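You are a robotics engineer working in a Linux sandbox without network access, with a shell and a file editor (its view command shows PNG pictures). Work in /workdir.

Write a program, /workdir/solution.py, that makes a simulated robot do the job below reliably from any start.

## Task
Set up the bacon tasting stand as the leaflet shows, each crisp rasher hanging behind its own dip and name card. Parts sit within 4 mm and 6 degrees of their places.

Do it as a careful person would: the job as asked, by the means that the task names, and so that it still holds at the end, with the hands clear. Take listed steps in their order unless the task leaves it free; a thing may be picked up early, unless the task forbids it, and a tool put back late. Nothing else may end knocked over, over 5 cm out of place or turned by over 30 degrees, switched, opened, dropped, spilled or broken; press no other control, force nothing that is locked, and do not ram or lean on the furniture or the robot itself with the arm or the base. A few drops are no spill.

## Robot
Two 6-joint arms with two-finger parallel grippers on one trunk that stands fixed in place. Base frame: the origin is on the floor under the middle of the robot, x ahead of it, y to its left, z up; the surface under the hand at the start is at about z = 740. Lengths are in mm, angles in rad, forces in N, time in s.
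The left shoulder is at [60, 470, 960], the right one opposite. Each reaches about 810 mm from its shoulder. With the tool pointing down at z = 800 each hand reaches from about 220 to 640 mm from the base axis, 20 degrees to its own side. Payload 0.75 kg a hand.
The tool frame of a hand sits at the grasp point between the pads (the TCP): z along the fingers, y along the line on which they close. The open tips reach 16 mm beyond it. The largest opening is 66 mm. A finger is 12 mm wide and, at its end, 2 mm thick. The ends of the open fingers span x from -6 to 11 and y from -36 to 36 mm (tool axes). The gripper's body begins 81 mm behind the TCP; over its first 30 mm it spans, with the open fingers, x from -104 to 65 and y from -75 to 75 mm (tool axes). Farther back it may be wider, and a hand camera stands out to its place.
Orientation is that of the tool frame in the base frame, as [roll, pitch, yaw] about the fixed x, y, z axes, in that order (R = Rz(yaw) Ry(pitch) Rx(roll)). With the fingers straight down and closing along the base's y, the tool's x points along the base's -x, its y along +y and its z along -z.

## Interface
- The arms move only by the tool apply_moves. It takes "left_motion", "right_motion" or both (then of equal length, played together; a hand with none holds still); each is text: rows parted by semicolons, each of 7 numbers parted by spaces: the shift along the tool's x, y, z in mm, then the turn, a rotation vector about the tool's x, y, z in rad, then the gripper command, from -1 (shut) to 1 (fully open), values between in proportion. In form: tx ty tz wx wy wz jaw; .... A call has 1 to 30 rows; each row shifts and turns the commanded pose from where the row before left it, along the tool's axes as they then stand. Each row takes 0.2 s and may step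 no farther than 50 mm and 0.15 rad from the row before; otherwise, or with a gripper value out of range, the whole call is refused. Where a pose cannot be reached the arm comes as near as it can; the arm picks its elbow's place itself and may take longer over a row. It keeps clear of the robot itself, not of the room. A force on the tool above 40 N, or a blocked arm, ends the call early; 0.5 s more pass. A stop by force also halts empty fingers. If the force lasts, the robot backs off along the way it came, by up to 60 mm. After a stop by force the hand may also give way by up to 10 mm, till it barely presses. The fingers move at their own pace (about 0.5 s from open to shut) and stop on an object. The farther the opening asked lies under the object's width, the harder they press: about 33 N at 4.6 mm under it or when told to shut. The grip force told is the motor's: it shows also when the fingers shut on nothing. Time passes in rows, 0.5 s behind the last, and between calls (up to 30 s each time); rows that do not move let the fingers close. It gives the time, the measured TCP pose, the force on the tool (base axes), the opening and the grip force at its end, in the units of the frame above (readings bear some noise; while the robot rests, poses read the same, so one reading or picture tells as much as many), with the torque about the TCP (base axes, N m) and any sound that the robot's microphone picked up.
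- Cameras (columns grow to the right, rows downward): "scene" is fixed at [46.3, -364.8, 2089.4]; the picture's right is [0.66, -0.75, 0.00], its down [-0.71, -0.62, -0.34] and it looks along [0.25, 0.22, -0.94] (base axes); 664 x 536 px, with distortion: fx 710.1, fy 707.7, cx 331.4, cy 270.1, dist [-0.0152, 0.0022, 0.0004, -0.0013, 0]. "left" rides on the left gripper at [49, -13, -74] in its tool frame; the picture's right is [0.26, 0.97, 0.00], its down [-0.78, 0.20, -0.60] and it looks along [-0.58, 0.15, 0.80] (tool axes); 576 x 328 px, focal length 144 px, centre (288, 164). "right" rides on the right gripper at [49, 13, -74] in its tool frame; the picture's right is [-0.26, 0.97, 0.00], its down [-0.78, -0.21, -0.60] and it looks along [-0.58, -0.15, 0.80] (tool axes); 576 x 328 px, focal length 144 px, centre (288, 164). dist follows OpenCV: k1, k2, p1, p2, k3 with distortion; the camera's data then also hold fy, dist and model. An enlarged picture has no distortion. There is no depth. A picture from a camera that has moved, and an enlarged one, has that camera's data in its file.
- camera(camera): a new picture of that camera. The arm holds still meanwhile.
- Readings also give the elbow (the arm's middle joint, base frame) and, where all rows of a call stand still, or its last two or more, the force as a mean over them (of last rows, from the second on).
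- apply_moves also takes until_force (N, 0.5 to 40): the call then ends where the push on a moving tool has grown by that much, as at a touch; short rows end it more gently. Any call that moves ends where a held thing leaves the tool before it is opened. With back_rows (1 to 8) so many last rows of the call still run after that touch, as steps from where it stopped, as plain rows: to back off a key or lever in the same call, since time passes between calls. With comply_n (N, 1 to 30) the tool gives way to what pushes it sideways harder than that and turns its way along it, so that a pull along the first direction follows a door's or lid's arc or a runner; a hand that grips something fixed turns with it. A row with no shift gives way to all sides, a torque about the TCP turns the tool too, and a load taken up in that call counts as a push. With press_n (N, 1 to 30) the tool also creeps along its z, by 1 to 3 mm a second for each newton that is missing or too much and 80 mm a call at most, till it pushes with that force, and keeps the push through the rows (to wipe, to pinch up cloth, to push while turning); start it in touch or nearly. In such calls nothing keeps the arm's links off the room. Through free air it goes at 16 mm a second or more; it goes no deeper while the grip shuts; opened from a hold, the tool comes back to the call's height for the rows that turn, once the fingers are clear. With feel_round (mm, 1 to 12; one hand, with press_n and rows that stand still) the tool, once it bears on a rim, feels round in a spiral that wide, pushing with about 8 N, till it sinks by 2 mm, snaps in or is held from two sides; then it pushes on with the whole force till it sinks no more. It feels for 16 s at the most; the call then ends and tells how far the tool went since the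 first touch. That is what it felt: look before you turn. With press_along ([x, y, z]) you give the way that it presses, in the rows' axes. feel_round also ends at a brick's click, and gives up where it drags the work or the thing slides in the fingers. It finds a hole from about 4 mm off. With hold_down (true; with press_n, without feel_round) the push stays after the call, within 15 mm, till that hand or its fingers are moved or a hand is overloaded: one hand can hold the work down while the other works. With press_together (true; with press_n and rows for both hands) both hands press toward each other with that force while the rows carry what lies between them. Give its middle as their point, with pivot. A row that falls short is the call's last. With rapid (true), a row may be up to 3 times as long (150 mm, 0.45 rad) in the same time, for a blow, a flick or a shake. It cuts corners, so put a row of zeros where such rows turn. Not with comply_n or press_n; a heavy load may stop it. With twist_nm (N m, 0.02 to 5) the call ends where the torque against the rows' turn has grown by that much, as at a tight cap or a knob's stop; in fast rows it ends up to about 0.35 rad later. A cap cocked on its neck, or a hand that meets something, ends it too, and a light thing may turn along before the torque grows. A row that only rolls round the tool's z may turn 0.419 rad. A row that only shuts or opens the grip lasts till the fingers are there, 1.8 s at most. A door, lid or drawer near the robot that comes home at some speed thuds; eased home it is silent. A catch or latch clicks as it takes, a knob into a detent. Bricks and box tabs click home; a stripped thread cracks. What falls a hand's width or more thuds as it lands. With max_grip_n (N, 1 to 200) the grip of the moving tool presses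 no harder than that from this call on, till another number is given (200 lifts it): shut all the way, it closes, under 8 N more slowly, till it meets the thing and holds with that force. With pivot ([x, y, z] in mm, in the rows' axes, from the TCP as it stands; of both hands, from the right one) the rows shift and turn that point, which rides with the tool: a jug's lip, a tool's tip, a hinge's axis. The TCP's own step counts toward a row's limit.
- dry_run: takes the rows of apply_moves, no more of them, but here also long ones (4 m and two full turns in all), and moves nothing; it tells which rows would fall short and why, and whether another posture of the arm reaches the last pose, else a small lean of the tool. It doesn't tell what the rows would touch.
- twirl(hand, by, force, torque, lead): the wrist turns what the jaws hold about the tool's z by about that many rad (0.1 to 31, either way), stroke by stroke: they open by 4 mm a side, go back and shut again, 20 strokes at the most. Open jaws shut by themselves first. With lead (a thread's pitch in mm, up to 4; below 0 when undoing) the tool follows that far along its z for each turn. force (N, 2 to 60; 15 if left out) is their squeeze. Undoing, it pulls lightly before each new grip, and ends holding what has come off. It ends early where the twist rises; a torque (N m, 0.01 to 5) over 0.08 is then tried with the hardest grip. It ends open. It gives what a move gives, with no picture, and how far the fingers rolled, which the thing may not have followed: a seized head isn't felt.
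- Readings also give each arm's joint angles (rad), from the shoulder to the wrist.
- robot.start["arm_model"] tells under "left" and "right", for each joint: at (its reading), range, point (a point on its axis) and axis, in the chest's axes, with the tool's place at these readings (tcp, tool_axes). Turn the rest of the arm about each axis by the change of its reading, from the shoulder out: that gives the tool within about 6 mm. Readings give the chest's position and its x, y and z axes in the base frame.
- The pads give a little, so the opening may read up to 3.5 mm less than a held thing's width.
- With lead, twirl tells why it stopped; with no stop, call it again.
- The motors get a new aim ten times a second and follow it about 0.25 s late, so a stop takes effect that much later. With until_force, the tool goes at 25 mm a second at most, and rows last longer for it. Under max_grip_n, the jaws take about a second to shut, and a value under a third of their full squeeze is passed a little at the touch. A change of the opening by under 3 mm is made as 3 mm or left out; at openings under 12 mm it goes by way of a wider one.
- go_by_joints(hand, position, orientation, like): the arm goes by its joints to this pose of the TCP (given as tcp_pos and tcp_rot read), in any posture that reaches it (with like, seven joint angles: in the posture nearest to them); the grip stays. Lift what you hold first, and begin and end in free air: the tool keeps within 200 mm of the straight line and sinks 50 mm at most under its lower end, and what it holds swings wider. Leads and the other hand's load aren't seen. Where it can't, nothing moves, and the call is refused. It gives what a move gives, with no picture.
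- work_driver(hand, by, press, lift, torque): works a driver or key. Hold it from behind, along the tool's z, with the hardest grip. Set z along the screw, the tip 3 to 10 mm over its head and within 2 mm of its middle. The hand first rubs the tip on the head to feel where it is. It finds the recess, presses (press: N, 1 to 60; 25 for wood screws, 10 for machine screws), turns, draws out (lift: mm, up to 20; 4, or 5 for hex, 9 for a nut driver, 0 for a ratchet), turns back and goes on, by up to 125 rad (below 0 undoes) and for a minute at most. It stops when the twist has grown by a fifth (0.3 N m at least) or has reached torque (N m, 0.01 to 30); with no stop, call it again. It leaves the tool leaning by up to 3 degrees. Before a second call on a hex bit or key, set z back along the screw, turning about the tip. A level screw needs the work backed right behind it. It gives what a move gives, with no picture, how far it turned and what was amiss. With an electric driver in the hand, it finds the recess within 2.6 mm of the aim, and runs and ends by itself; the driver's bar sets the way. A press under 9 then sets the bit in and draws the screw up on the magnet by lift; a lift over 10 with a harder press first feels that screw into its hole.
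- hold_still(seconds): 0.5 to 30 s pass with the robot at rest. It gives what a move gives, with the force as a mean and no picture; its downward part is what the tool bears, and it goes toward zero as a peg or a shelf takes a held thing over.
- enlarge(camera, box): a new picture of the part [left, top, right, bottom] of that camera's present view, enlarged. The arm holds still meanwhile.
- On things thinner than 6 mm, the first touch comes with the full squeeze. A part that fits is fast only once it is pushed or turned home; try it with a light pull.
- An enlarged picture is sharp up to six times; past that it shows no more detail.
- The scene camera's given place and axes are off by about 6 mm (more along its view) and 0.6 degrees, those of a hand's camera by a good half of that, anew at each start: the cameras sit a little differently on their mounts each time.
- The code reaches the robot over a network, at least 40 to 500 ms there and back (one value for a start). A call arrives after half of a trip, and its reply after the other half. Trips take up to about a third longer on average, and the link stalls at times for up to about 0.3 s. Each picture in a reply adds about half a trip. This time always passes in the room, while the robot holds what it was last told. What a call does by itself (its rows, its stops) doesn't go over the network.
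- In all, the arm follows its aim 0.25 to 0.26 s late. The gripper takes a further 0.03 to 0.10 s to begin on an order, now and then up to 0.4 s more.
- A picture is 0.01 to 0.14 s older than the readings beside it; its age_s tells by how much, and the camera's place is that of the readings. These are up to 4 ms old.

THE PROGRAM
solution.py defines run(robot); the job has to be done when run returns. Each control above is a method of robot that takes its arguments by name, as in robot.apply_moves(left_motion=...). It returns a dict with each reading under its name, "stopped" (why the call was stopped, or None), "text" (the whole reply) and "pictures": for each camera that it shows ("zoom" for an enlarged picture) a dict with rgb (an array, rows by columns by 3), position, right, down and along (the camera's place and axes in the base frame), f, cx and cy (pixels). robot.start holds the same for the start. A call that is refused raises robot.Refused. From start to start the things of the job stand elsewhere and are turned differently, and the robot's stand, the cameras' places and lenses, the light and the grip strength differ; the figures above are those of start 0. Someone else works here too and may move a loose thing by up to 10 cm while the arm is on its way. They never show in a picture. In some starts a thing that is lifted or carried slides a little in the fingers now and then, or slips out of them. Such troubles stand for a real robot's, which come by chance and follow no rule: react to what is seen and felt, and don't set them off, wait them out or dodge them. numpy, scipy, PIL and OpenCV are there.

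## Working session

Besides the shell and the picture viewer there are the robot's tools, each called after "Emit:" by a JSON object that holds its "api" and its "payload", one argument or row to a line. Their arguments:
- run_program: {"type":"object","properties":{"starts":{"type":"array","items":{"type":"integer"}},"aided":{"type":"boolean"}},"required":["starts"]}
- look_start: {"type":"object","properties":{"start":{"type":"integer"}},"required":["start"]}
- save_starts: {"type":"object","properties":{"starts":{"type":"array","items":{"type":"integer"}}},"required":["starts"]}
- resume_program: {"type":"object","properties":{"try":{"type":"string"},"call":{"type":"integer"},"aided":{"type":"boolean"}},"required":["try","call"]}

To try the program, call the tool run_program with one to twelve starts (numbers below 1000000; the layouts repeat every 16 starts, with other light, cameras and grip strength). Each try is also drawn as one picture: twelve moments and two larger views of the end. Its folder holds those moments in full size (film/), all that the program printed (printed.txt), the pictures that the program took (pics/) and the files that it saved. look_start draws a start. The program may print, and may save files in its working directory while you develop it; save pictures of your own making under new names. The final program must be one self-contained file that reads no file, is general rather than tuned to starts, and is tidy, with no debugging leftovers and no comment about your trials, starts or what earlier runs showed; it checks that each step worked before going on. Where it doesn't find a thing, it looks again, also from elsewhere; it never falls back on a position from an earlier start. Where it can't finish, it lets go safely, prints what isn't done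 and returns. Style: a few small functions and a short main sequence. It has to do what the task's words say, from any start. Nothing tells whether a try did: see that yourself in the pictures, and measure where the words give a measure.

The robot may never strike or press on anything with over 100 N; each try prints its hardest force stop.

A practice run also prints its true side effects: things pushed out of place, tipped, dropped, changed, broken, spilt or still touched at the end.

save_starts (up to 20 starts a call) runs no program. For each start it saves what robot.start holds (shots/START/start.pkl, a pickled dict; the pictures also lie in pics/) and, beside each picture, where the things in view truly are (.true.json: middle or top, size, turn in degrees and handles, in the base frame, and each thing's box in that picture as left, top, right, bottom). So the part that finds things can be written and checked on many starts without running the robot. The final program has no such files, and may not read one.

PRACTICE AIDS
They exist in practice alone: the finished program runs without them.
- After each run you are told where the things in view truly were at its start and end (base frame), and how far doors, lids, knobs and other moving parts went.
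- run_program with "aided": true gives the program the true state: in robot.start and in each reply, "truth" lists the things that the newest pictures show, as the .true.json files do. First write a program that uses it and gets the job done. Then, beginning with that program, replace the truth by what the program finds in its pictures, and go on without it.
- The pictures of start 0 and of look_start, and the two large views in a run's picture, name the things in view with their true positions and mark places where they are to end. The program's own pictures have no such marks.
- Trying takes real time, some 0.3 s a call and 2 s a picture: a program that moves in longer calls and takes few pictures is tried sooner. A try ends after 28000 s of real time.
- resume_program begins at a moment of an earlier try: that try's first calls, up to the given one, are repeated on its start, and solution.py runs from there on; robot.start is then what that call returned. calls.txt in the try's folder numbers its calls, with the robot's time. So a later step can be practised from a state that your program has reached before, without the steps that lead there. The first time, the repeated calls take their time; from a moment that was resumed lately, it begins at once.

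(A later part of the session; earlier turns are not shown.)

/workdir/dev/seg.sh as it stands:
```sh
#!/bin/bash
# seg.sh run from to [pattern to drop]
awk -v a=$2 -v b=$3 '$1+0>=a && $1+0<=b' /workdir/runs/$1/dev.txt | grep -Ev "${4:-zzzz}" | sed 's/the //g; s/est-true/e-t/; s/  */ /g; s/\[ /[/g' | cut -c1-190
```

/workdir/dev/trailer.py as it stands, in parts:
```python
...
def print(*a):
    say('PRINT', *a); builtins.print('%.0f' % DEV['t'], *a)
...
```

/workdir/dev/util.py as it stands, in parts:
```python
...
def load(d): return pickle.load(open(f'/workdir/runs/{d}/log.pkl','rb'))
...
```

View /workdir/tmp/a.png

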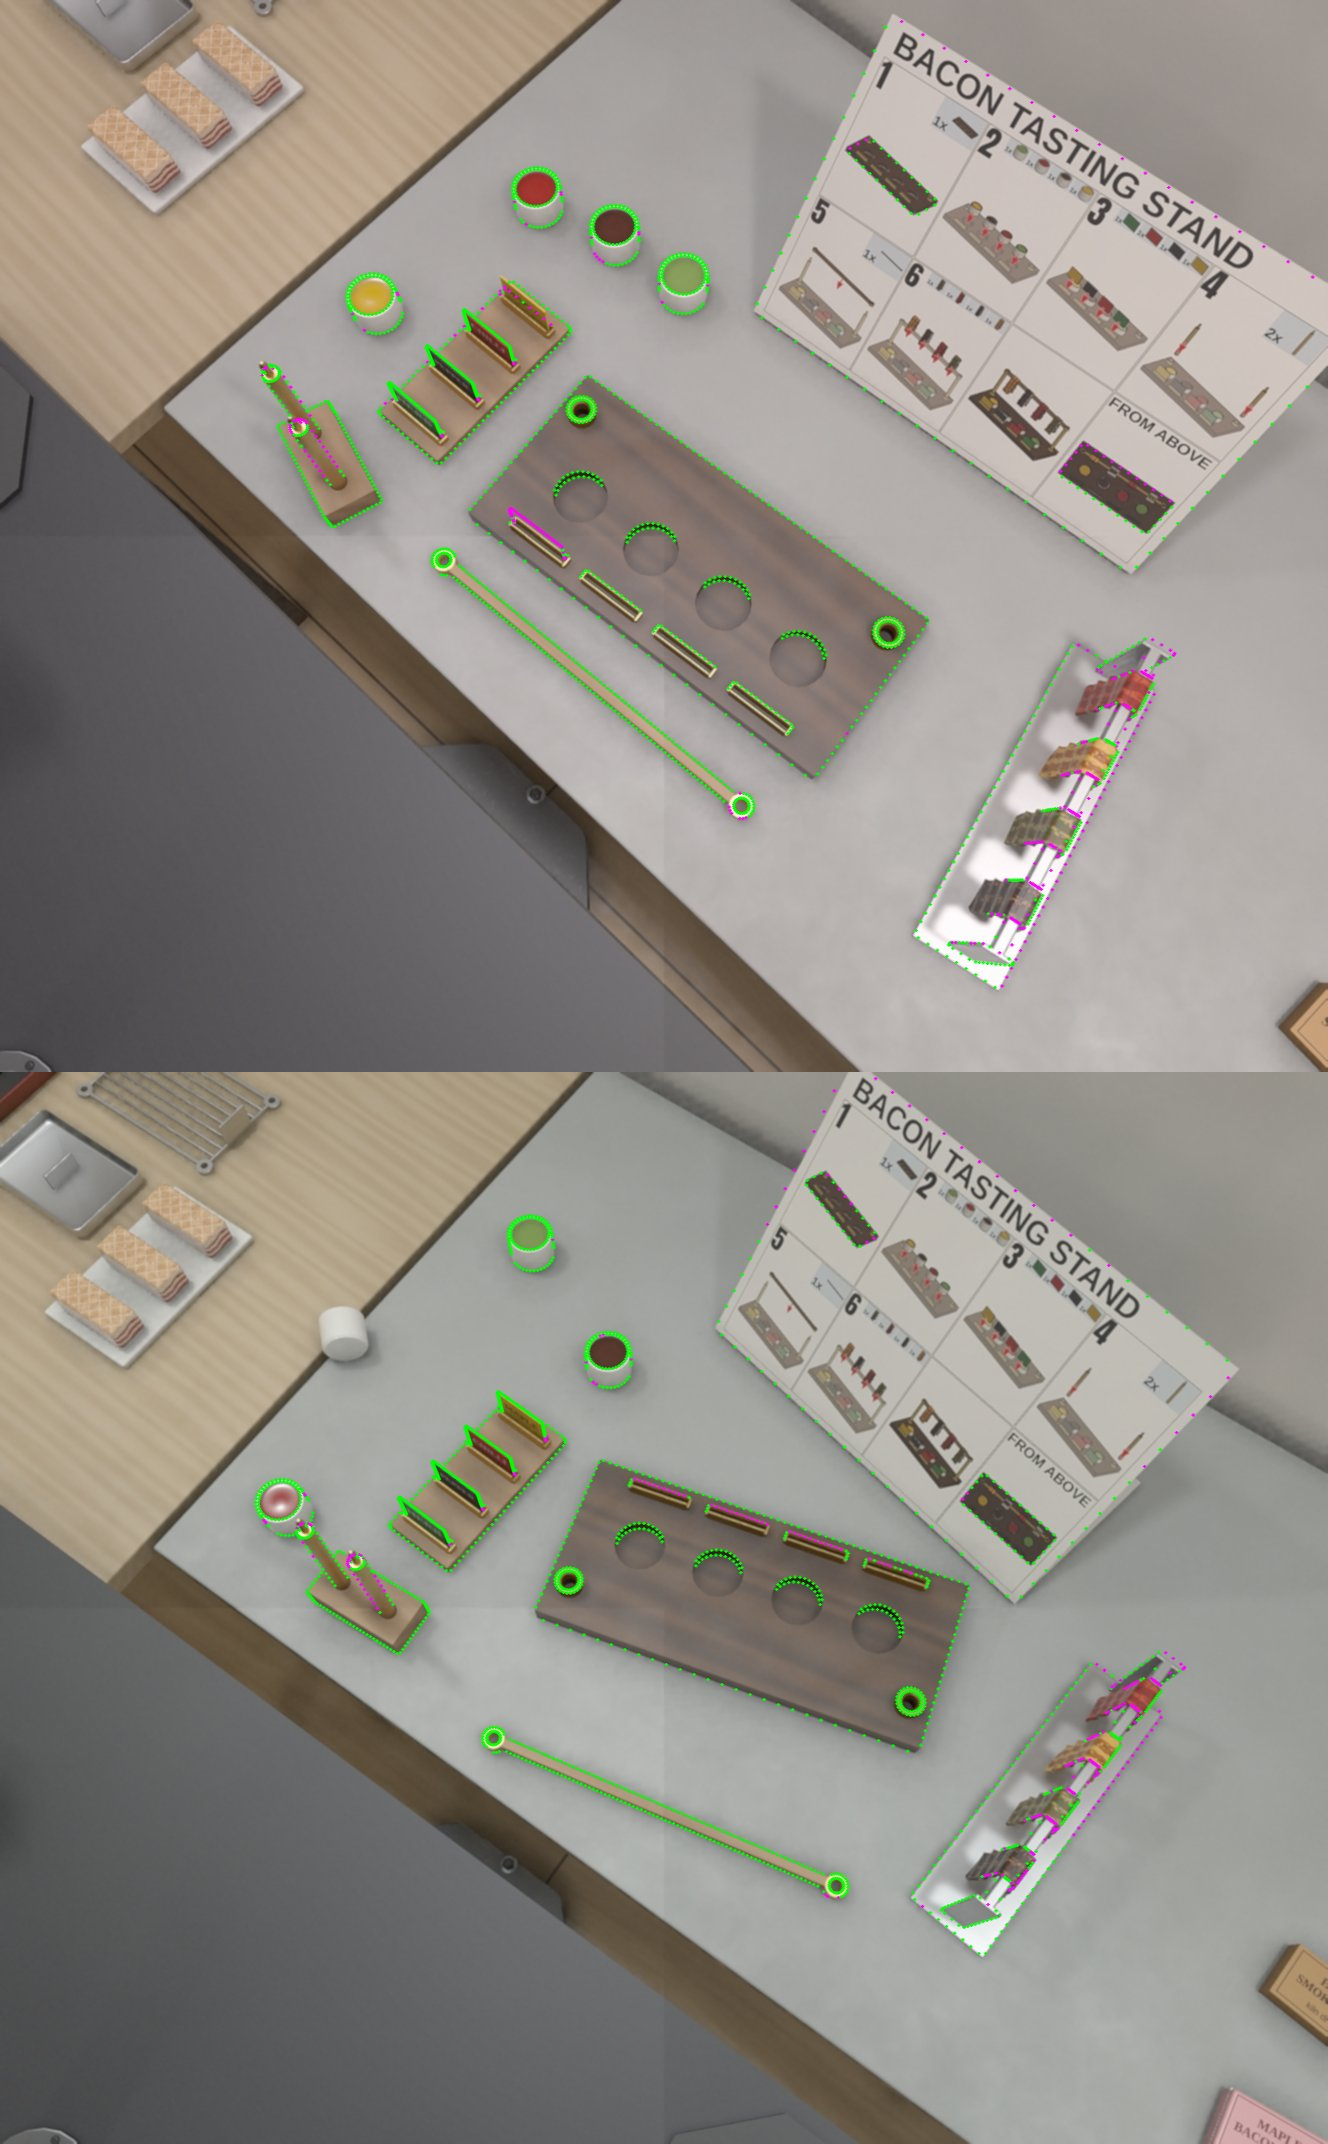

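```bash
cd /workdir; for r in runs/0*; do [ -f $r/dev.txt ] || continue; n=$(grep -c "PUT" $r/dev.txt); [ $n -gt 0 ] || continue; echo "$r puts $n (cups $(grep -c 'PUT the .* cup' $r/dev.txt)) :" $(awk '/TAKE|PUT/{last=$1" "$3" "$5" "$6} /REPLY.*left the tool/{print "["last" -> "$1, $6,$7,$8"]"}' $r/dev.txt); done
```

```text
runs/019_start0 puts 10 (cups 10) : [746.5 PUT chilli cup -> 750.6 row 10 (left]
runs/020_start0 puts 10 (cups 5) :
runs/020_start1 puts 11 (cups 5) :
runs/020_start10 puts 10 (cups 5) :
runs/020_start3 puts 12 (cups 6) :
runs/020_start5 puts 7 (cups 5) :
runs/020_start8 puts 9 (cups 8) : [341.7 TAKE chilli cup -> 370.5 row 9 (left]
runs/022_start0 puts 11 (cups 5) : [435.2 PUT pepper cup -> 438.9 row 9 (left]
runs/022_start1 puts 14 (cups 5) :
runs/022_start10 puts 10 (cups 4) : [318.4 PUT herb cup -> 320.6 row 5 (right]
runs/022_start11 puts 11 (cups 6) :
runs/022_start13 puts 11 (cups 0) :
runs/022_start2 puts 10 (cups 0) :
runs/022_start3 puts 12 (cups 6) :
runs/022_start4 puts 6 (cups 0) :
runs/022_start5 puts 12 (cups 0) :
runs/022_start6 puts 6 (cups 0) :
runs/022_start7 puts 5 (cups 0) :
runs/022_start8 puts 14 (cups 7) :
runs/023_start2 puts 18 (cups 5) : [1199.1 PUT maple rasher -> 1238.0 row 15 (right]
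runs/023_start8 puts 14 (cups 7) :
runs/025_start14 puts 18 (cups 6) :
runs/025_start15 puts 18 (cups 7) :
runs/025_start2 puts 9 (cups 5) :
runs/025_start8 puts 6 (cups 6) : [266.8 PUT maple cup -> 269.0 row 5 (left]
```

```bash
cd /workdir; sed -n 100,108p runs/025_start8/calls.txt | cut -c1-700; ls runs/025_start8/film
```

```text
100 258.5 s enlarge
101 260.4 s apply_moves
102 262.6 s apply_moves
103 264.3 s apply_moves
104 266.8 s apply_moves
105 269.0 s apply_moves
106 270.7 s apply_moves
107 277.6 s apply_moves
108 280.9 s apply_moves
00_0s.png
01_54s.png
02_87s.png
03_143s.png
04_183s.png
05_239s.png
06_312s.png
07_393s.png
08_484s.png
09_686s.png
10_852s.png
11_1053s.png
```

```bash
cd /workdir/dev; for x in "019_start0 740 775" "020_start8 340 400" "022_start0 430 470" "022_start10 314 350"; do echo == $x; ./seg.sh $x "fit" | head -14; done; python - <<'E'
from lib import *
for run in ('019_start0','020_start8','022_start0','022_start10','025_start8'):
    try:
        d=pickle.load(open(f'../runs/{run}/log.pkl','rb'))
        print(run,[(t['name'],t['centre'],t.get('tilt')) for t in d['truth'] if 'cup' in t['name']])
    except Exception as e:print(run,e)
E
```

```text
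== 019_start0 740 775
 741.0 #319 move z 784 miss [0.1 0.2 0. ] [0.1 -0.3 -0.1] strain -0.29
 746.5 #321 move z 811 miss [-0.6 0.8 -1.4] [0. 0.1 -0. ] strain -0.30
 746.5 #322 hold gap 45.1 e-t [2.7 -1.4 3.5] yaw 0.0 tilt 1 v039_hold_chilli_cup
 746.5 #322 PUT chilli cup left tilt 36 lean 0 slope 0.0 cost 2.8 at [418.7 -125.2 750.7] on stand
 750.6 #323 REPLY stopped in row 10 (left hand): held thing left tool; commanded pose is now measured one ['stopped in row 10 (left hand): held thing left tool; commanded pose is now measure
 750.6 #323 PRINT left arm was stopped: stopped in row 10 (left hand): held thing left tool; commanded pose is now measured one
 750.6 #323 PUT chilli cup left tilt 36 lean 0 slope 0.0 cost 1.6 at [344.4 299.3 743. ] on None
 754.4 #326 hold gap 0.0 e-t [146.3 -28.5 23.9] yaw 0.0 tilt 90 v040_hold_chilli_cup
 754.4 #326 insert None
 754.4 #326 PRINT chilli cup is not in fingers
 768.2 #333 SURVEY v041_survey lost ['chilli cup'] 
== 020_start8 340 400
 341.7 #135 SURVEY v026_survey lost [] 
 341.7 #135 TAKE chilli cup left tilt 0 lean 0 slope 0.0 cost 0.1 at [344.5 259.3 739.6] on None cpu 68
 359.1 #139 inspect chilli cup v027_inspect_chilli_cup e-t [8.1 -3.2 -0. ] yaw 0.0 tilt 0 off [420.6 83.7 -9.1] lean 0.4
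 361.8 #140 move z 812 miss [0.9 -0.7 -0.4] [-0.3 0.1 0. ] strain -0.53
 363.9 #141 move z 777 miss [0.7 -0.2 1.1] [-0.2 0. 0. ] strain -0.43
 365.7 #142 move z 777 miss [0.8 0.5 0.1] [-0.2 -0.2 -0.1] strain -0.43
 370.5 #144 REPLY stopped in row 9 (left hand): held thing left tool; commanded pose is now measured one ['stopped in row 9 (left hand): held thing left tool; commanded pose is now measured 
 370.5 #144 move z 806 miss [-4.2 3.7 -0. ] [0.3 0.3 -0.2] strain -0.51
 370.5 #144 PRINT left arm was stopped: stopped in row 9 (left hand): held thing left tool; commanded pose is now measured one
 370.5 #144 PUT chilli cup left tilt 0 lean 0 slope 0.0 cost 0.1 at [490.5 285.6 739.2] on None
 373.6 #147 hold gap 0.0 e-t [140.4 4.2 22. ] yaw 0.0 tilt 0 v028_hold_chilli_cup
 373.6 #147 insert None
 373.6 #147 PRINT chilli cup is not in fingers
 387.0 #154 SURVEY v029_survey lost [] 
== 022_start0 430 470
 430.2 #176 move z 778 miss [0.4 1. -0.1] [-0. -0.1 0.4] strain -0.26
 435.2 #178 move z 807 miss [-1. 0.2 -0.8] [0. 0.2 0.2] strain -0.34
 435.2 #178 PUT pepper cup left corner 0 tilt 20 lean 0 slope 0.0 cost 1.2 at [409.3 -45. 748.3] on stand
 438.9 #179 REPLY stopped in row 9 (left hand): held thing left tool; commanded pose is now measured one ['stopped in row 9 (left hand): held thing left tool; commanded pose is now measured 
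 438.9 #179 PRINT left arm was stopped: stopped in row 9 (left hand): held thing left tool; commanded pose is now measured one
 450.4 #186 SURVEY v012_survey lost ['pepper cup'] 
 459.9 #188 SURVEY v013_survey lost ['pepper cup']
== 022_start10 314 350
 318.4 #134 move z 806 miss [-2.1 -2.2 -3.3] [-0.4 0.3 0.1] strain -0.49
 318.4 #134 PUT herb cup right corner 0 tilt 0 lean 0 slope 0.0 cost 0.0 at [481.8 -190.7 748.3] on stand
 320.6 #135 REPLY stopped in row 5 (right hand): held thing left tool; commanded pose is now measured one ['heard: thud', 'stopped in row 5 (right hand): held thing left tool; commanded pose
 320.6 #135 PRINT right arm was stopped: stopped in row 5 (right hand): held thing left tool; commanded pose is now measured one
 335.2 #142 SURVEY v006_survey lost ['herb cup'] 
 344.0 #144 SURVEY v007_survey lost ['herb cup']
019_start0 [Errno 2] No such file or directory: '../runs/019_start0/log.pkl'
020_start8 [('mustard cup', [567.0, -277.0, 766.0], 0), ('barbecue sauce cup', [546.0, -200.0, 766.0], 0), ('ketchup cup', [526.0, -123.0, 766.0], 0), ('herb dip cup', [504.0, -45.0, 766.0], 0)]
022_start0 [('mustard cup', [395.0, 34.0, 766.0], 0), ('barbecue sauce cup', [359.0, 364.0, 763.0], 90), ('ketchup cup', [409.0, -126.0, 766.0], 0), ('herb dip cup', [415.0, -205.0, 766.0], 0)]
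022_start10 [('mustard cup', [473.0, 51.0, 766.0], 0), ('barbecue sauce cup', [475.0, -28.0, 766.0], 0), ('ketchup cup', [599.0, 347.0, 758.0], 0), ('herb dip cup', [106.0, -27.0, 158.0], 0)]
025_start8 [('mustard cup', [519.0, 341.0, 763.0], 91), ('barbecue sauce cup', [546.0, -200.0, 766.0], 0), ('ketchup cup', [524.0, -123.0, 766.0], 0), ('herb dip cup', [506.0, -46.0, 766.0], 0)]
```

```bash
cd /workdir && wc -l src/*.py && cat src/a_base.py src/b_things.py
```

```text
  109 src/a_base.py
  289 src/b_things.py
  159 src/c_vision.py
  176 src/d_arm.py
  159 src/e_world.py
  162 src/f_travel.py
  126 src/g_plan.py
  242 src/h_work.py
 1422 total
"""Sets up the bacon tasting stand in the leaflet's order: cups, cards, posts, rail, rashers.

Lengths are in mm and poses are 4 x 4 matrices. Every thing is found by fitting a model of its
edges to the pictures; the arms are calibrated against the stand before the work begins.
"""
import itertools
from dataclasses import dataclass, replace

import cv2
import numpy as np
from scipy.optimize import least_squares, linear_sum_assignment
from scipy.spatial import ConvexHull
from scipy.spatial.transform import Rotation

TABLE = 740.0
DEG = np.pi / 180
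inv, norm = np.linalg.inv, np.linalg.norm


class Trouble(Exception):
    """A step did not work out."""


# ---------------------------------------------------------------- poses and kinematics

def pose(rotation=np.eye(3), position=(0, 0, 0)):
    T = np.eye(4)
    T[:3, :3], T[:3, 3] = rotation, position
    return T


def rz(a):
    c, s = np.cos(a), np.sin(a)
    return np.array([[c, -s, 0], [s, c, 0], [0, 0, 1]])


def ry(a):
    c, s = np.cos(a), np.sin(a)
    return np.array([[c, 0, s], [0, 1, 0], [-s, 0, c]])


def turn(vector):
    return cv2.Rodrigues(np.array(vector, float))[0]


def rotvec(R):
    return Rotation.from_matrix(R).as_rotvec()


def at(x=0, y=0, z=0, yaw=0):
    return pose(rz(yaw), (x, y, z))


def twist(v):
    return pose(turn(v[:3]), v[3:6])


def untwist(T):
    return np.r_[rotvec(T[:3, :3]), T[:3, 3]]


def carry(T, points):
    return np.asarray(points, float) @ T[:3, :3].T + T[:3, 3]


def wrap(angle):
    return (angle + np.pi) % (2 * np.pi) - np.pi


def yaw_of(T):
    return np.arctan2(T[1, 0], T[0, 0])


def lean_of(T):
    return np.arccos(np.clip(T[2, 2], -1, 1))


def levelled(T, z=TABLE):
    return at(*T[:2, 3], z, yaw_of(T))


def grid(*axes):
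    return np.array(list(itertools.product(*axes)), float)


def spread(half, step):
    return np.arange(-(half // step), half // step + 1) * step


UPPER_ARM, FOREARM, HAND = np.array([59.55, 0, 300]), 300.0, 199.7


def forward(q):
    """The tool's pose from the shoulder at these joint angles."""
    upper = rz(q[0]) @ ry(q[1])
    fore = upper @ ry(q[2])
    tool = fore @ rz(q[3]) @ ry(q[4]) @ rz(q[5])
    return pose(tool, upper @ UPPER_ARM + FOREARM * fore[:, 2] + HAND * tool[:, 2])


def inverse(T):
    """The elbow-up joint angles of a tool pose; the elbow is straight where it is out of reach."""
    wrist, a, crank = T[:3, 3] - HAND * T[:3, 2], norm(UPPER_ARM), np.arctan2(*UPPER_ARM[::2])
    bend = np.arccos(np.clip((wrist @ wrist - a * a - FOREARM ** 2) / (2 * a * FOREARM), -1, 1))
    swing = np.arctan2(wrist[1], wrist[0])
    lift = np.arctan2(norm(wrist[:2]), wrist[2]) - np.arctan2(FOREARM * np.sin(bend), a + FOREARM * np.cos(bend))
    M = (rz(swing) @ ry(lift + bend)).T @ T[:3, :3]
    return np.array([swing, lift - crank, bend + crank, np.arctan2(M[1, 2], M[0, 2]),
                     np.arccos(np.clip(M[2, 2], -1, 1)), np.arctan2(M[2, 1], -M[2, 0])])


# ---------------------------------------------------------------- shapes
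# An edge is a row of: point, tangent, direction to the inside, colour step towards the inside.

def tone(*rgb):
    return np.array(rgb) / norm(rgb)


DARK, LIGHT, ANY = tone(-1, -1, -1), tone(1, 1, 1), np.zeros(3)
BRASS, WOOD, VIVID = tone(.55, .25, -.8), tone(.5, -.1, -.85), tone(.1, -.3, -1)


def stroke(a, b, inward, colour, spacing=4):
    a, b = np.array(a, float), np.array(b, float)
    n = max(3, int(norm(b - a) / spacing))
    rest = np.full((n, 9), [*(b - a) / norm(b - a), *inward, *colour])
    return np.hstack([a + (np.arange(n)[:, None] + .5) / n * (b - a), rest])


def ring(centre, radius, colour, n=24):
    a = np.arange(n) * 2 * np.pi / n
    out = np.stack([np.cos(a), np.sin(a), 0 * a], 1)
    return np.hstack([centre + radius * out, out @ rz(-np.pi / 2), -out, np.full((n, 3), colour)])


def polygon(corners, colour, spacing=4):
    corners = np.array(corners, float)
    return np.vstack([stroke(a, b, corners.mean(0) - (a + b) / 2, colour, spacing)
                      for a, b in zip(corners, np.roll(corners, 1, 0))])


def rectangle(x, y, half_x, half_y, z, colour, spacing=4):
    edges = polygon([(x + i * half_x, y + j * half_y, z) for i, j in ((1, 1), (-1, 1), (-1, -1), (1, -1))], colour, spacing)
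    edges[:, 6:9] /= norm(edges[:, 6:9], axis=1, keepdims=True)
    return edges


def moved(edges, T):
    return np.hstack([carry(T, edges[:, :3]), edges[:, 3:6] @ T[:3, :3].T, edges[:, 6:9] @ T[:3, :3].T, edges[:, 9:]])


def far(edges, eye, slope=0.0):
    """Those edges whose inside is turned to the eye; a negative slope takes more of them."""
    sight = eye - edges[:, :3]
    return edges[np.sum(sight * edges[:, 6:9], 1) > slope * abs(sight[:, 2])]


def near(edges, eye, slope=0.0):
    sight = eye - edges[:, :3]
    return edges[np.sum(sight * edges[:, 6:9], 1) <= slope * abs(sight[:, 2])]


def flanks(eye, radius, low, high, colour, spacing=3):
    """The two outlines of an upright cylinder."""
    half, spacing = np.arccos(radius / max(norm(eye[:2]), radius)), spacing * norm(eye - [0, 0, high]) / (norm(eye[:2]) + 1)
    outs = [rz(np.arctan2(eye[1], eye[0]) + s * half)[:, 0] for s in (-1, 1)]
    return np.vstack([stroke(radius * o + [0, 0, low], radius * o + [0, 0, high], -o, colour, spacing) for o in outs])


def outline(eye, low, high, colour, spacing=4, along=(0, 1, 2)):
    """A box's outline, as far as it runs along these axes."""
    ends, found = np.array([low, high], float), [np.zeros((0, 12))]
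    seen = np.array([eye < ends[0], eye > ends[1]])
    for k, s, t in itertools.product(along, (0, 1), (0, 1)):
        i, j = (k + 1) % 3, (k + 2) % 3
        if seen[s, i] != seen[t, j]:
            a, inward = ends.copy(), np.zeros(3)
            a[:, i], a[:, j], inward[i], inward[j] = ends[s, i], ends[t, j], 1 - 2 * s, 1 - 2 * t
            found.append(stroke(*a, inward, colour, spacing))
    return np.vstack(found)


class Solid:
    """A convex body."""

    def __init__(self, corners):
        self.corners = np.array(corners, float)
        self.planes = np.unique(ConvexHull(self.corners).equations.round(6), axis=0)


def box(low, high):
    return Solid(grid(*zip(low, high)))


def column(x, y, radius, low, high):
    return Solid(np.vstack([ring((x, y, z), radius * 1.02, ANY, 12)[:, :3] for z in (low, high)]))


class Bodies:
    """Solids in their places, each with its owner: a list of (owner, pose, solid)."""

    def __init__(self, placed):
        self.owners = [owner for owner, _, _ in placed]
        self.corners = [carry(T, solid.corners) for _, T, solid in placed]
        self.planes = [solid.planes @ inv(T) for _, T, solid in placed]
        self.packed = [(np.vstack(rows), np.cumsum([0] + [len(r) for r in rows[:-1]])) if placed else None
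                       for rows in (self.corners, self.planes)]

    def beyond(self, other):
        """For each of these solids and each of the other's, how far the latter lies outside a face of the former."""
        (planes, plane_starts), (corners, corner_starts) = self.packed[1], other.packed[0]
        heights = planes[:, :3] @ corners.T + planes[:, 3:]
        return np.maximum.reduceat(np.minimum.reduceat(heights, corner_starts, 1), plane_starts, 0)

    def gap(self, other):
        return np.maximum(self.beyond(other), other.beyond(self).T).min()


# ---------------------------------------------------------------- the things of the job

COLUMNS = {'maple': -120, 'pepper': -40, 'chilli': 40, 'herb': 120}
BOARD, WELL_Y, WELL_Z, SLOT_Y, SOCKET_X, SOCKET_Y, SOCKET_Z, SHOULDER = 22, -12, 8, -68, 168, 50, 8, 150
SOCKETS, HOLDER_SLOTS = (-SOCKET_X, SOCKET_X), (-72, -24, 24, 72)
STAND_FACE, STAND_FOOT = rectangle(0, 0, 190, 85, BOARD - .4, DARK, 7), rectangle(0, 0, 190, 85, 0, DARK, 14)
WELL_RIMS = np.vstack([ring((x, WELL_Y, BOARD - .4), 24, DARK, 32) for x in COLUMNS.values()])
STAND_LIPS = np.vstack([rectangle(x, SLOT_Y, 31.05, 4.8, 31.25, LIGHT, 5) for x in COLUMNS.values()])
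SOCKET_RIMS = np.vstack([ring((x, SOCKET_Y, 36), r, c) for x in SOCKETS for r, c in ((13, LIGHT), (9.6, DARK))])
HOLDER_LIPS = np.vstack([rectangle(0, y, 31.05, 4.8, 21.25, LIGHT, 8) for y in HOLDER_SLOTS])
EYE_RIMS, EYE_FEET, EYE_HOLES = (np.vstack([ring((x, 0, z), r, c) for x in SOCKETS])
                                 for z, r, c in ((14, 10.3, BRASS), (0, 10.3, BRASS), (14, 6.35, DARK)))
SHEET = pose(turn([61.2 * DEG, 0, 0]), (0, 0, 3))


def stand_edges(eye):
    rims = far(WELL_RIMS, eye, .15)
    floors = rims * ([1] * 9 + [-1] * 3) - 13.2 * np.eye(12)[2]
    rims = WELL_RIMS if norm(eye) < 400 else rims
    return [far(STAND_FACE, eye), near(STAND_FOOT, eye, -.15), rims, floors, far(STAND_LIPS, eye, -.05), SOCKET_RIMS]


def leaflet_edges(eye):
    return [moved(edges, SHEET) for edges in (rectangle(0, 151.5, 210, 151.5, 0, ANY, 20), rectangle(152, 64, 45, 20.5, 0, DARK, 8),
                                              polygon([(-196, 189, 0), (-117, 173, 0), (-105, 195, 0), (-182, 210, 0)], DARK, 8))]


def rack_edges(eye):
    return [rectangle(0, 0, 144.5, 39.5, 3, ANY, 8), outline(eye, (-130, -5, 106), (130, 5, 116), ANY, 12, along=[0]),
            *[outline(eye, (x - 1.5, -11.5, 3), (x + 1.5, 11.5, 116), ANY, 12) for x in (-135, 135)]]


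def holder_edges(eye):
    return [outline(eye, (-37.7, -89.7, 0), (37.7, 89.7, 12), WOOD, 6), far(HOLDER_LIPS, eye, -.05)]


def block_edges(eye):
    return [outline(eye, (-50, -25, 0), (50, 25, 29.6), WOOD)]


def cup_edges(eye):
    return [ring((0, 0, 35), 20.25, VIVID, 36), far(ring((0, 0, 35), 22.8, LIGHT, 36), eye, -.1),
            flanks(eye, 23, 5, 33, ANY, 2), near(ring((0, 0, 2), 22.8, ANY, 36), eye, -.2)]


def card_edges(eye):
    return [outline(eye, (-27.9, -.9, 0), (27.9, .9, 44), VIVID, 2)]


def post_edges(eye):
    top = ring((0, 0, SHOULDER), 7, BRASS, 24)
    return [flanks(eye, 7, 3, SHOULDER, BRASS, 5), flanks(eye, 3.45, SHOULDER + 3, 163, BRASS, 1.5), far(top, eye, -.1),
            near(top, eye, -.1) * ([1] * 9 + [0] * 3), near(ring((0, 0, .5), 6.8, ANY, 32), eye, -.03)]


def rail_edges(eye):
    return [outline(eye, (-156, -5, 2.4), (156, 5, 11.6), WOOD, 4, along=[0]), EYE_HOLES,
            far(EYE_RIMS[abs(EYE_RIMS[:, 0]) > 160], eye, -.1), near(EYE_FEET[abs(EYE_FEET[:, 0]) > 160], eye, -.15)]


def rasher_edges(eye):
    end = np.sign(eye[0])
    found = [stroke((-14.7 * end, -5, 2.8), (-14.7 * end, 5, 2.8), (end, 0, 0), VIVID, 1),
             stroke((14.7 * end, -5, .5), (14.7 * end, 5, .5), (-end, 0, 1), VIVID, 1)]
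    for s in (-1, 1):
        if s * eye[1] > 8.3 - eye[2] / 15:
            found += [stroke((x, s * 8.3, -3), (x, s * 11, -45), (-x, 0, 0), VIVID, 5) for x in (-14.7, 14.7)]
        else:
            found += [stroke((-13, s * 7.8, 1), (13, s * 7.8, 1), (0, -s, -1), VIVID, 2.5),
                      stroke((14.7 * end, s * 8.3, -3), (14.7 * end, s * 10, -30), (-end, -s, 0), ANY, 5)]
    return found


def finger_edges(eye):
    """The tips of the open fingers."""
    return [stroke(np.multiply(a, [1, s, 1]), np.multiply(b, [1, s, 1]), inward, DARK, 1.5) for s in (-1, 1)
            for a, b, inward in (((6.9, 36.3, 15), (12.8, 49, -14), (-1, -s, 0)), ((-1.5, 33, 15.5), (5.5, 33, 15.5), (0, 0, -1)),
                                 ((-2.9, 33, 15), (-10.6, 34.9, -14), (1, 0, 0)))]


RESTING, ASTRAY = (.5, .5, 3, 5, 5, 2), (1.5, 1.5, 1.5, 2.5, 2.5, 1)
SHIFTED = [at(x, y) for x, y in grid((-6, 0, 6), (-4, 0, 4))]


@dataclass(eq=False)
class Kind:
    """What things of one sort look like, and how they are handled."""
    name: str
    edges: callable
    solids: list
    sketch: tuple = None         # how coarsely, and by how many of its groups of edges, it is searched for
    period: float = 180          # degrees after which it looks the same; 0 if it is round
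    core: object = None          # points that show its flavour's colour
    palette: dict = None         # those colours, as tint() gives them
    slack: tuple = RESTING       # how freely it sits in its seat: turns in degrees, then shifts
    strays: tuple = ()           # other poses in which it may rest in its seat
    proof: float = 0.45          # the share of its edges that shows it to be there
    width: float = 0             # the opening that the fingers read on it
    opening: float = 66
    force: float = 200
    depth: float = 0             # how far it sinks into the snug part of its seat
    lift: float = 0              # how far it must rise to be well clear
    grasps: tuple = ()           # the fingertips' x and z on it, and the hand's tilt in degrees
    leans: tuple = ((0,), (0,))  # sideways leans in degrees that it bears when taken and when put
    slopes: tuple = (0,)         # of its way out of the seat, along its x
    asides: tuple = ((), ())     # sideways shifts for a good look at it when seated and when held
    lookout: float = 0           # how much higher the hand rises for that look
    corner: float = 0            # the x of the corner by which it is led in first, if any

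    def __post_init__(self):
        self.corners = np.vstack([np.zeros(3)] + [solid.corners for solid in self.solids])
        self.radius, self.top = norm(self.corners[:, :2], axis=1).max(), self.corners[:, 2].max()

    def sketched(self, riders=()):
        """A stand-in to search for, with the (part, pose) that it bears."""
        return replace(self, edges=lambda eye: self.edges(eye)[:self.sketch[1]] + [
            moved(part.kind.seen_from(eye, seat)[::2], seat) for part, seat in riders])

    def seen_from(self, eye, T):
        return np.vstack(self.edges(carry(inv(T), eye)))


STAND = Kind('stand', stand_edges, [box((-190, -85, 0), (190, 85, BOARD))]
             + [box((x - 31, SLOT_Y - 4.6, BOARD), (x + 31, SLOT_Y + 4.6, 31)) for x in COLUMNS.values()]
             + [column(x, SOCKET_Y, 12.6, BOARD, 36) for x in SOCKETS], (6.5, 2), 360, slack=(.3, .3, .4, 1.5, 1.5, 1.2), proof=.3)
LEAFLET = Kind('leaflet', leaflet_edges, [Solid([(x, y, z) for x in (-215, 215) for y, z in ((-5, 0), (145, 275), (230, 0))])], (8, 3), 360)
RACK = Kind('rack', rack_edges, [box((-145, -40, 0), (145, 40, 3)), box((-135, -5, 106), (135, 5, 116))]
            + [box((x - 2, -12, 3), (x + 2, 12, 117)) for x in (-135, 135)], (4.5, 4))
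HOLDER = Kind('card holder', holder_edges, [box((-38, -90, 0), (38, 90, 12))]
              + [box((-31, y - 4.6, 12), (31, y + 4.6, 21)) for y in HOLDER_SLOTS], (4, 1))
BLOCK = Kind('post block', block_edges, [box((-50, -25, 0), (50, 25, 30))], (3.5, 1))
CUP = Kind('cup', cup_edges, [column(0, 0, 23, 0, 36)], (1.4, 4), period=0, core=grid(spread(12, 4), spread(12, 4), [33]),
           palette={'maple': (1.25, .96), 'pepper': (.31, .1), 'chilli': (.78, .05), 'herb': (.5, .77)},
           slack=(.5, .5, .1, 1, 1, .6), width=45, depth=14, lift=29,
           grasps=[(0, 21, t) for t in (0, 10, 20, 28, 35, 42, 50)] + [(0, 27, 36), (0, 27, 43)])
CARD = Kind('card', card_edges, [box((-28, -1, 0), (28, 1, 44))], core=grid(spread(24, 4), [0], [18, 22, 32, 36, 40]),
            palette={'maple': (.59, .42), 'pepper': (.12, .08), 'chilli': (.45, .08), 'herb': (.1, .3)},
            slack=(2, .5, .8, .9, .6, .6), strays=[twist([lean, 0, 0, 0, y, 0]) for lean, y in grid((-.12, .12), (-6.5, 0, 6.5))],
            width=1, opening=24, depth=9.3, lift=24, corner=28,
            grasps=[(x, 31, t) for x, t in ((0, 0), (0, 15), (0, 28), (-8, 35), (-16, 40))],
            leans=((0, 4, -4, 8, -8), (0, 2, -2, 4, -4)), asides=((28, -54, 15), (-14, 16)))
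POST = Kind('post', post_edges, [column(0, 0, 7, 0, SHOULDER), column(0, 0, 3.5, SHOULDER, 171)], period=0,
            slack=(.5, .5, .1, .6, .6, .6), width=13, opening=46, depth=28, lift=43,
            grasps=[(0, z, t) for z, t in ((100, 10), (100, 25), (92, 40), (85, 50), (75, 60))], asides=((), (-24, 24)))
RAIL = Kind('rail', rail_edges, [box((-158, -5, 0), (158, 5, 14))] + [column(x, 0, 10, 0, 14) for x in SOCKETS], (3.5, 4),
            slack=(1, .2, .6, 2, 2, .5), strays=SHIFTED, width=9.2, opening=36, depth=21, lift=36,
            grasps=[(x, 4.5 + t / 30, t) for x, t in ((0, 0), (0, 15), (0, 28), (-25, 35), (-50, 38))], leans=((0, 4, -4, 8, -8), (0,)))
RASHER = Kind('rasher', rasher_edges, [Solid([(x, s * y, z) for x in (-15, 15) for s in (-1, 1) for y, z in ((8.4, 3), (16, -85))])],
              core=grid(spread(10, 2), [-4, 0, 4], [-2, 1]),
              palette={'maple': (1.09, .63), 'pepper': (.29, .07), 'chilli': (.86, .14), 'herb': (.56, .48)},
              slack=(1.2, .5, 1.5, 2.5, 1.2, .6), strays=SHIFTED, proof=.3, width=19.5, opening=42, force=8, lift=98, lookout=50,
              grasps=[(x, -8, t) for x, t in ((0, 0), (0, 15), (0, 28), (-4, 39))],
              leans=((0, 5, -5), (0, 8, -8, 15, -15)), slopes=(0, -.4, -.8))
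CARD_HUES = {'maple': tone(.35, .45, -.8), 'pepper': DARK, 'chilli': tone(.7, -.55, -.45), 'herb': tone(-.75, .65, -.1)}


class Thing:
    """One thing: its pose T as last seen, its support (None for the table), its seat on that, and its goal on the stand."""

    def __init__(self, kind, label='', goal=None):
        self.kind, self.label, self.goal = kind, label, goal
        self.T, self.support, self.seat, self.lost = np.eye(4), None, np.eye(4), True

    def __str__(self):
        return ('the %s %s' % (self.label, self.kind.name)).replace('  ', ' ')

    @property
    def known(self):
        return not self.lost and (self.support is None or self.support.known)

    @property
    def home(self):
        return self.support.T @ self.seat if self.support else self.seat

    @property
    def slack(self):
        return self.kind.slack if self.support or self.kind is STAND else RESTING

    def bodies(self, T=None):
        return [(self, self.T if T is None else T, solid) for solid in self.kind.solids]
```

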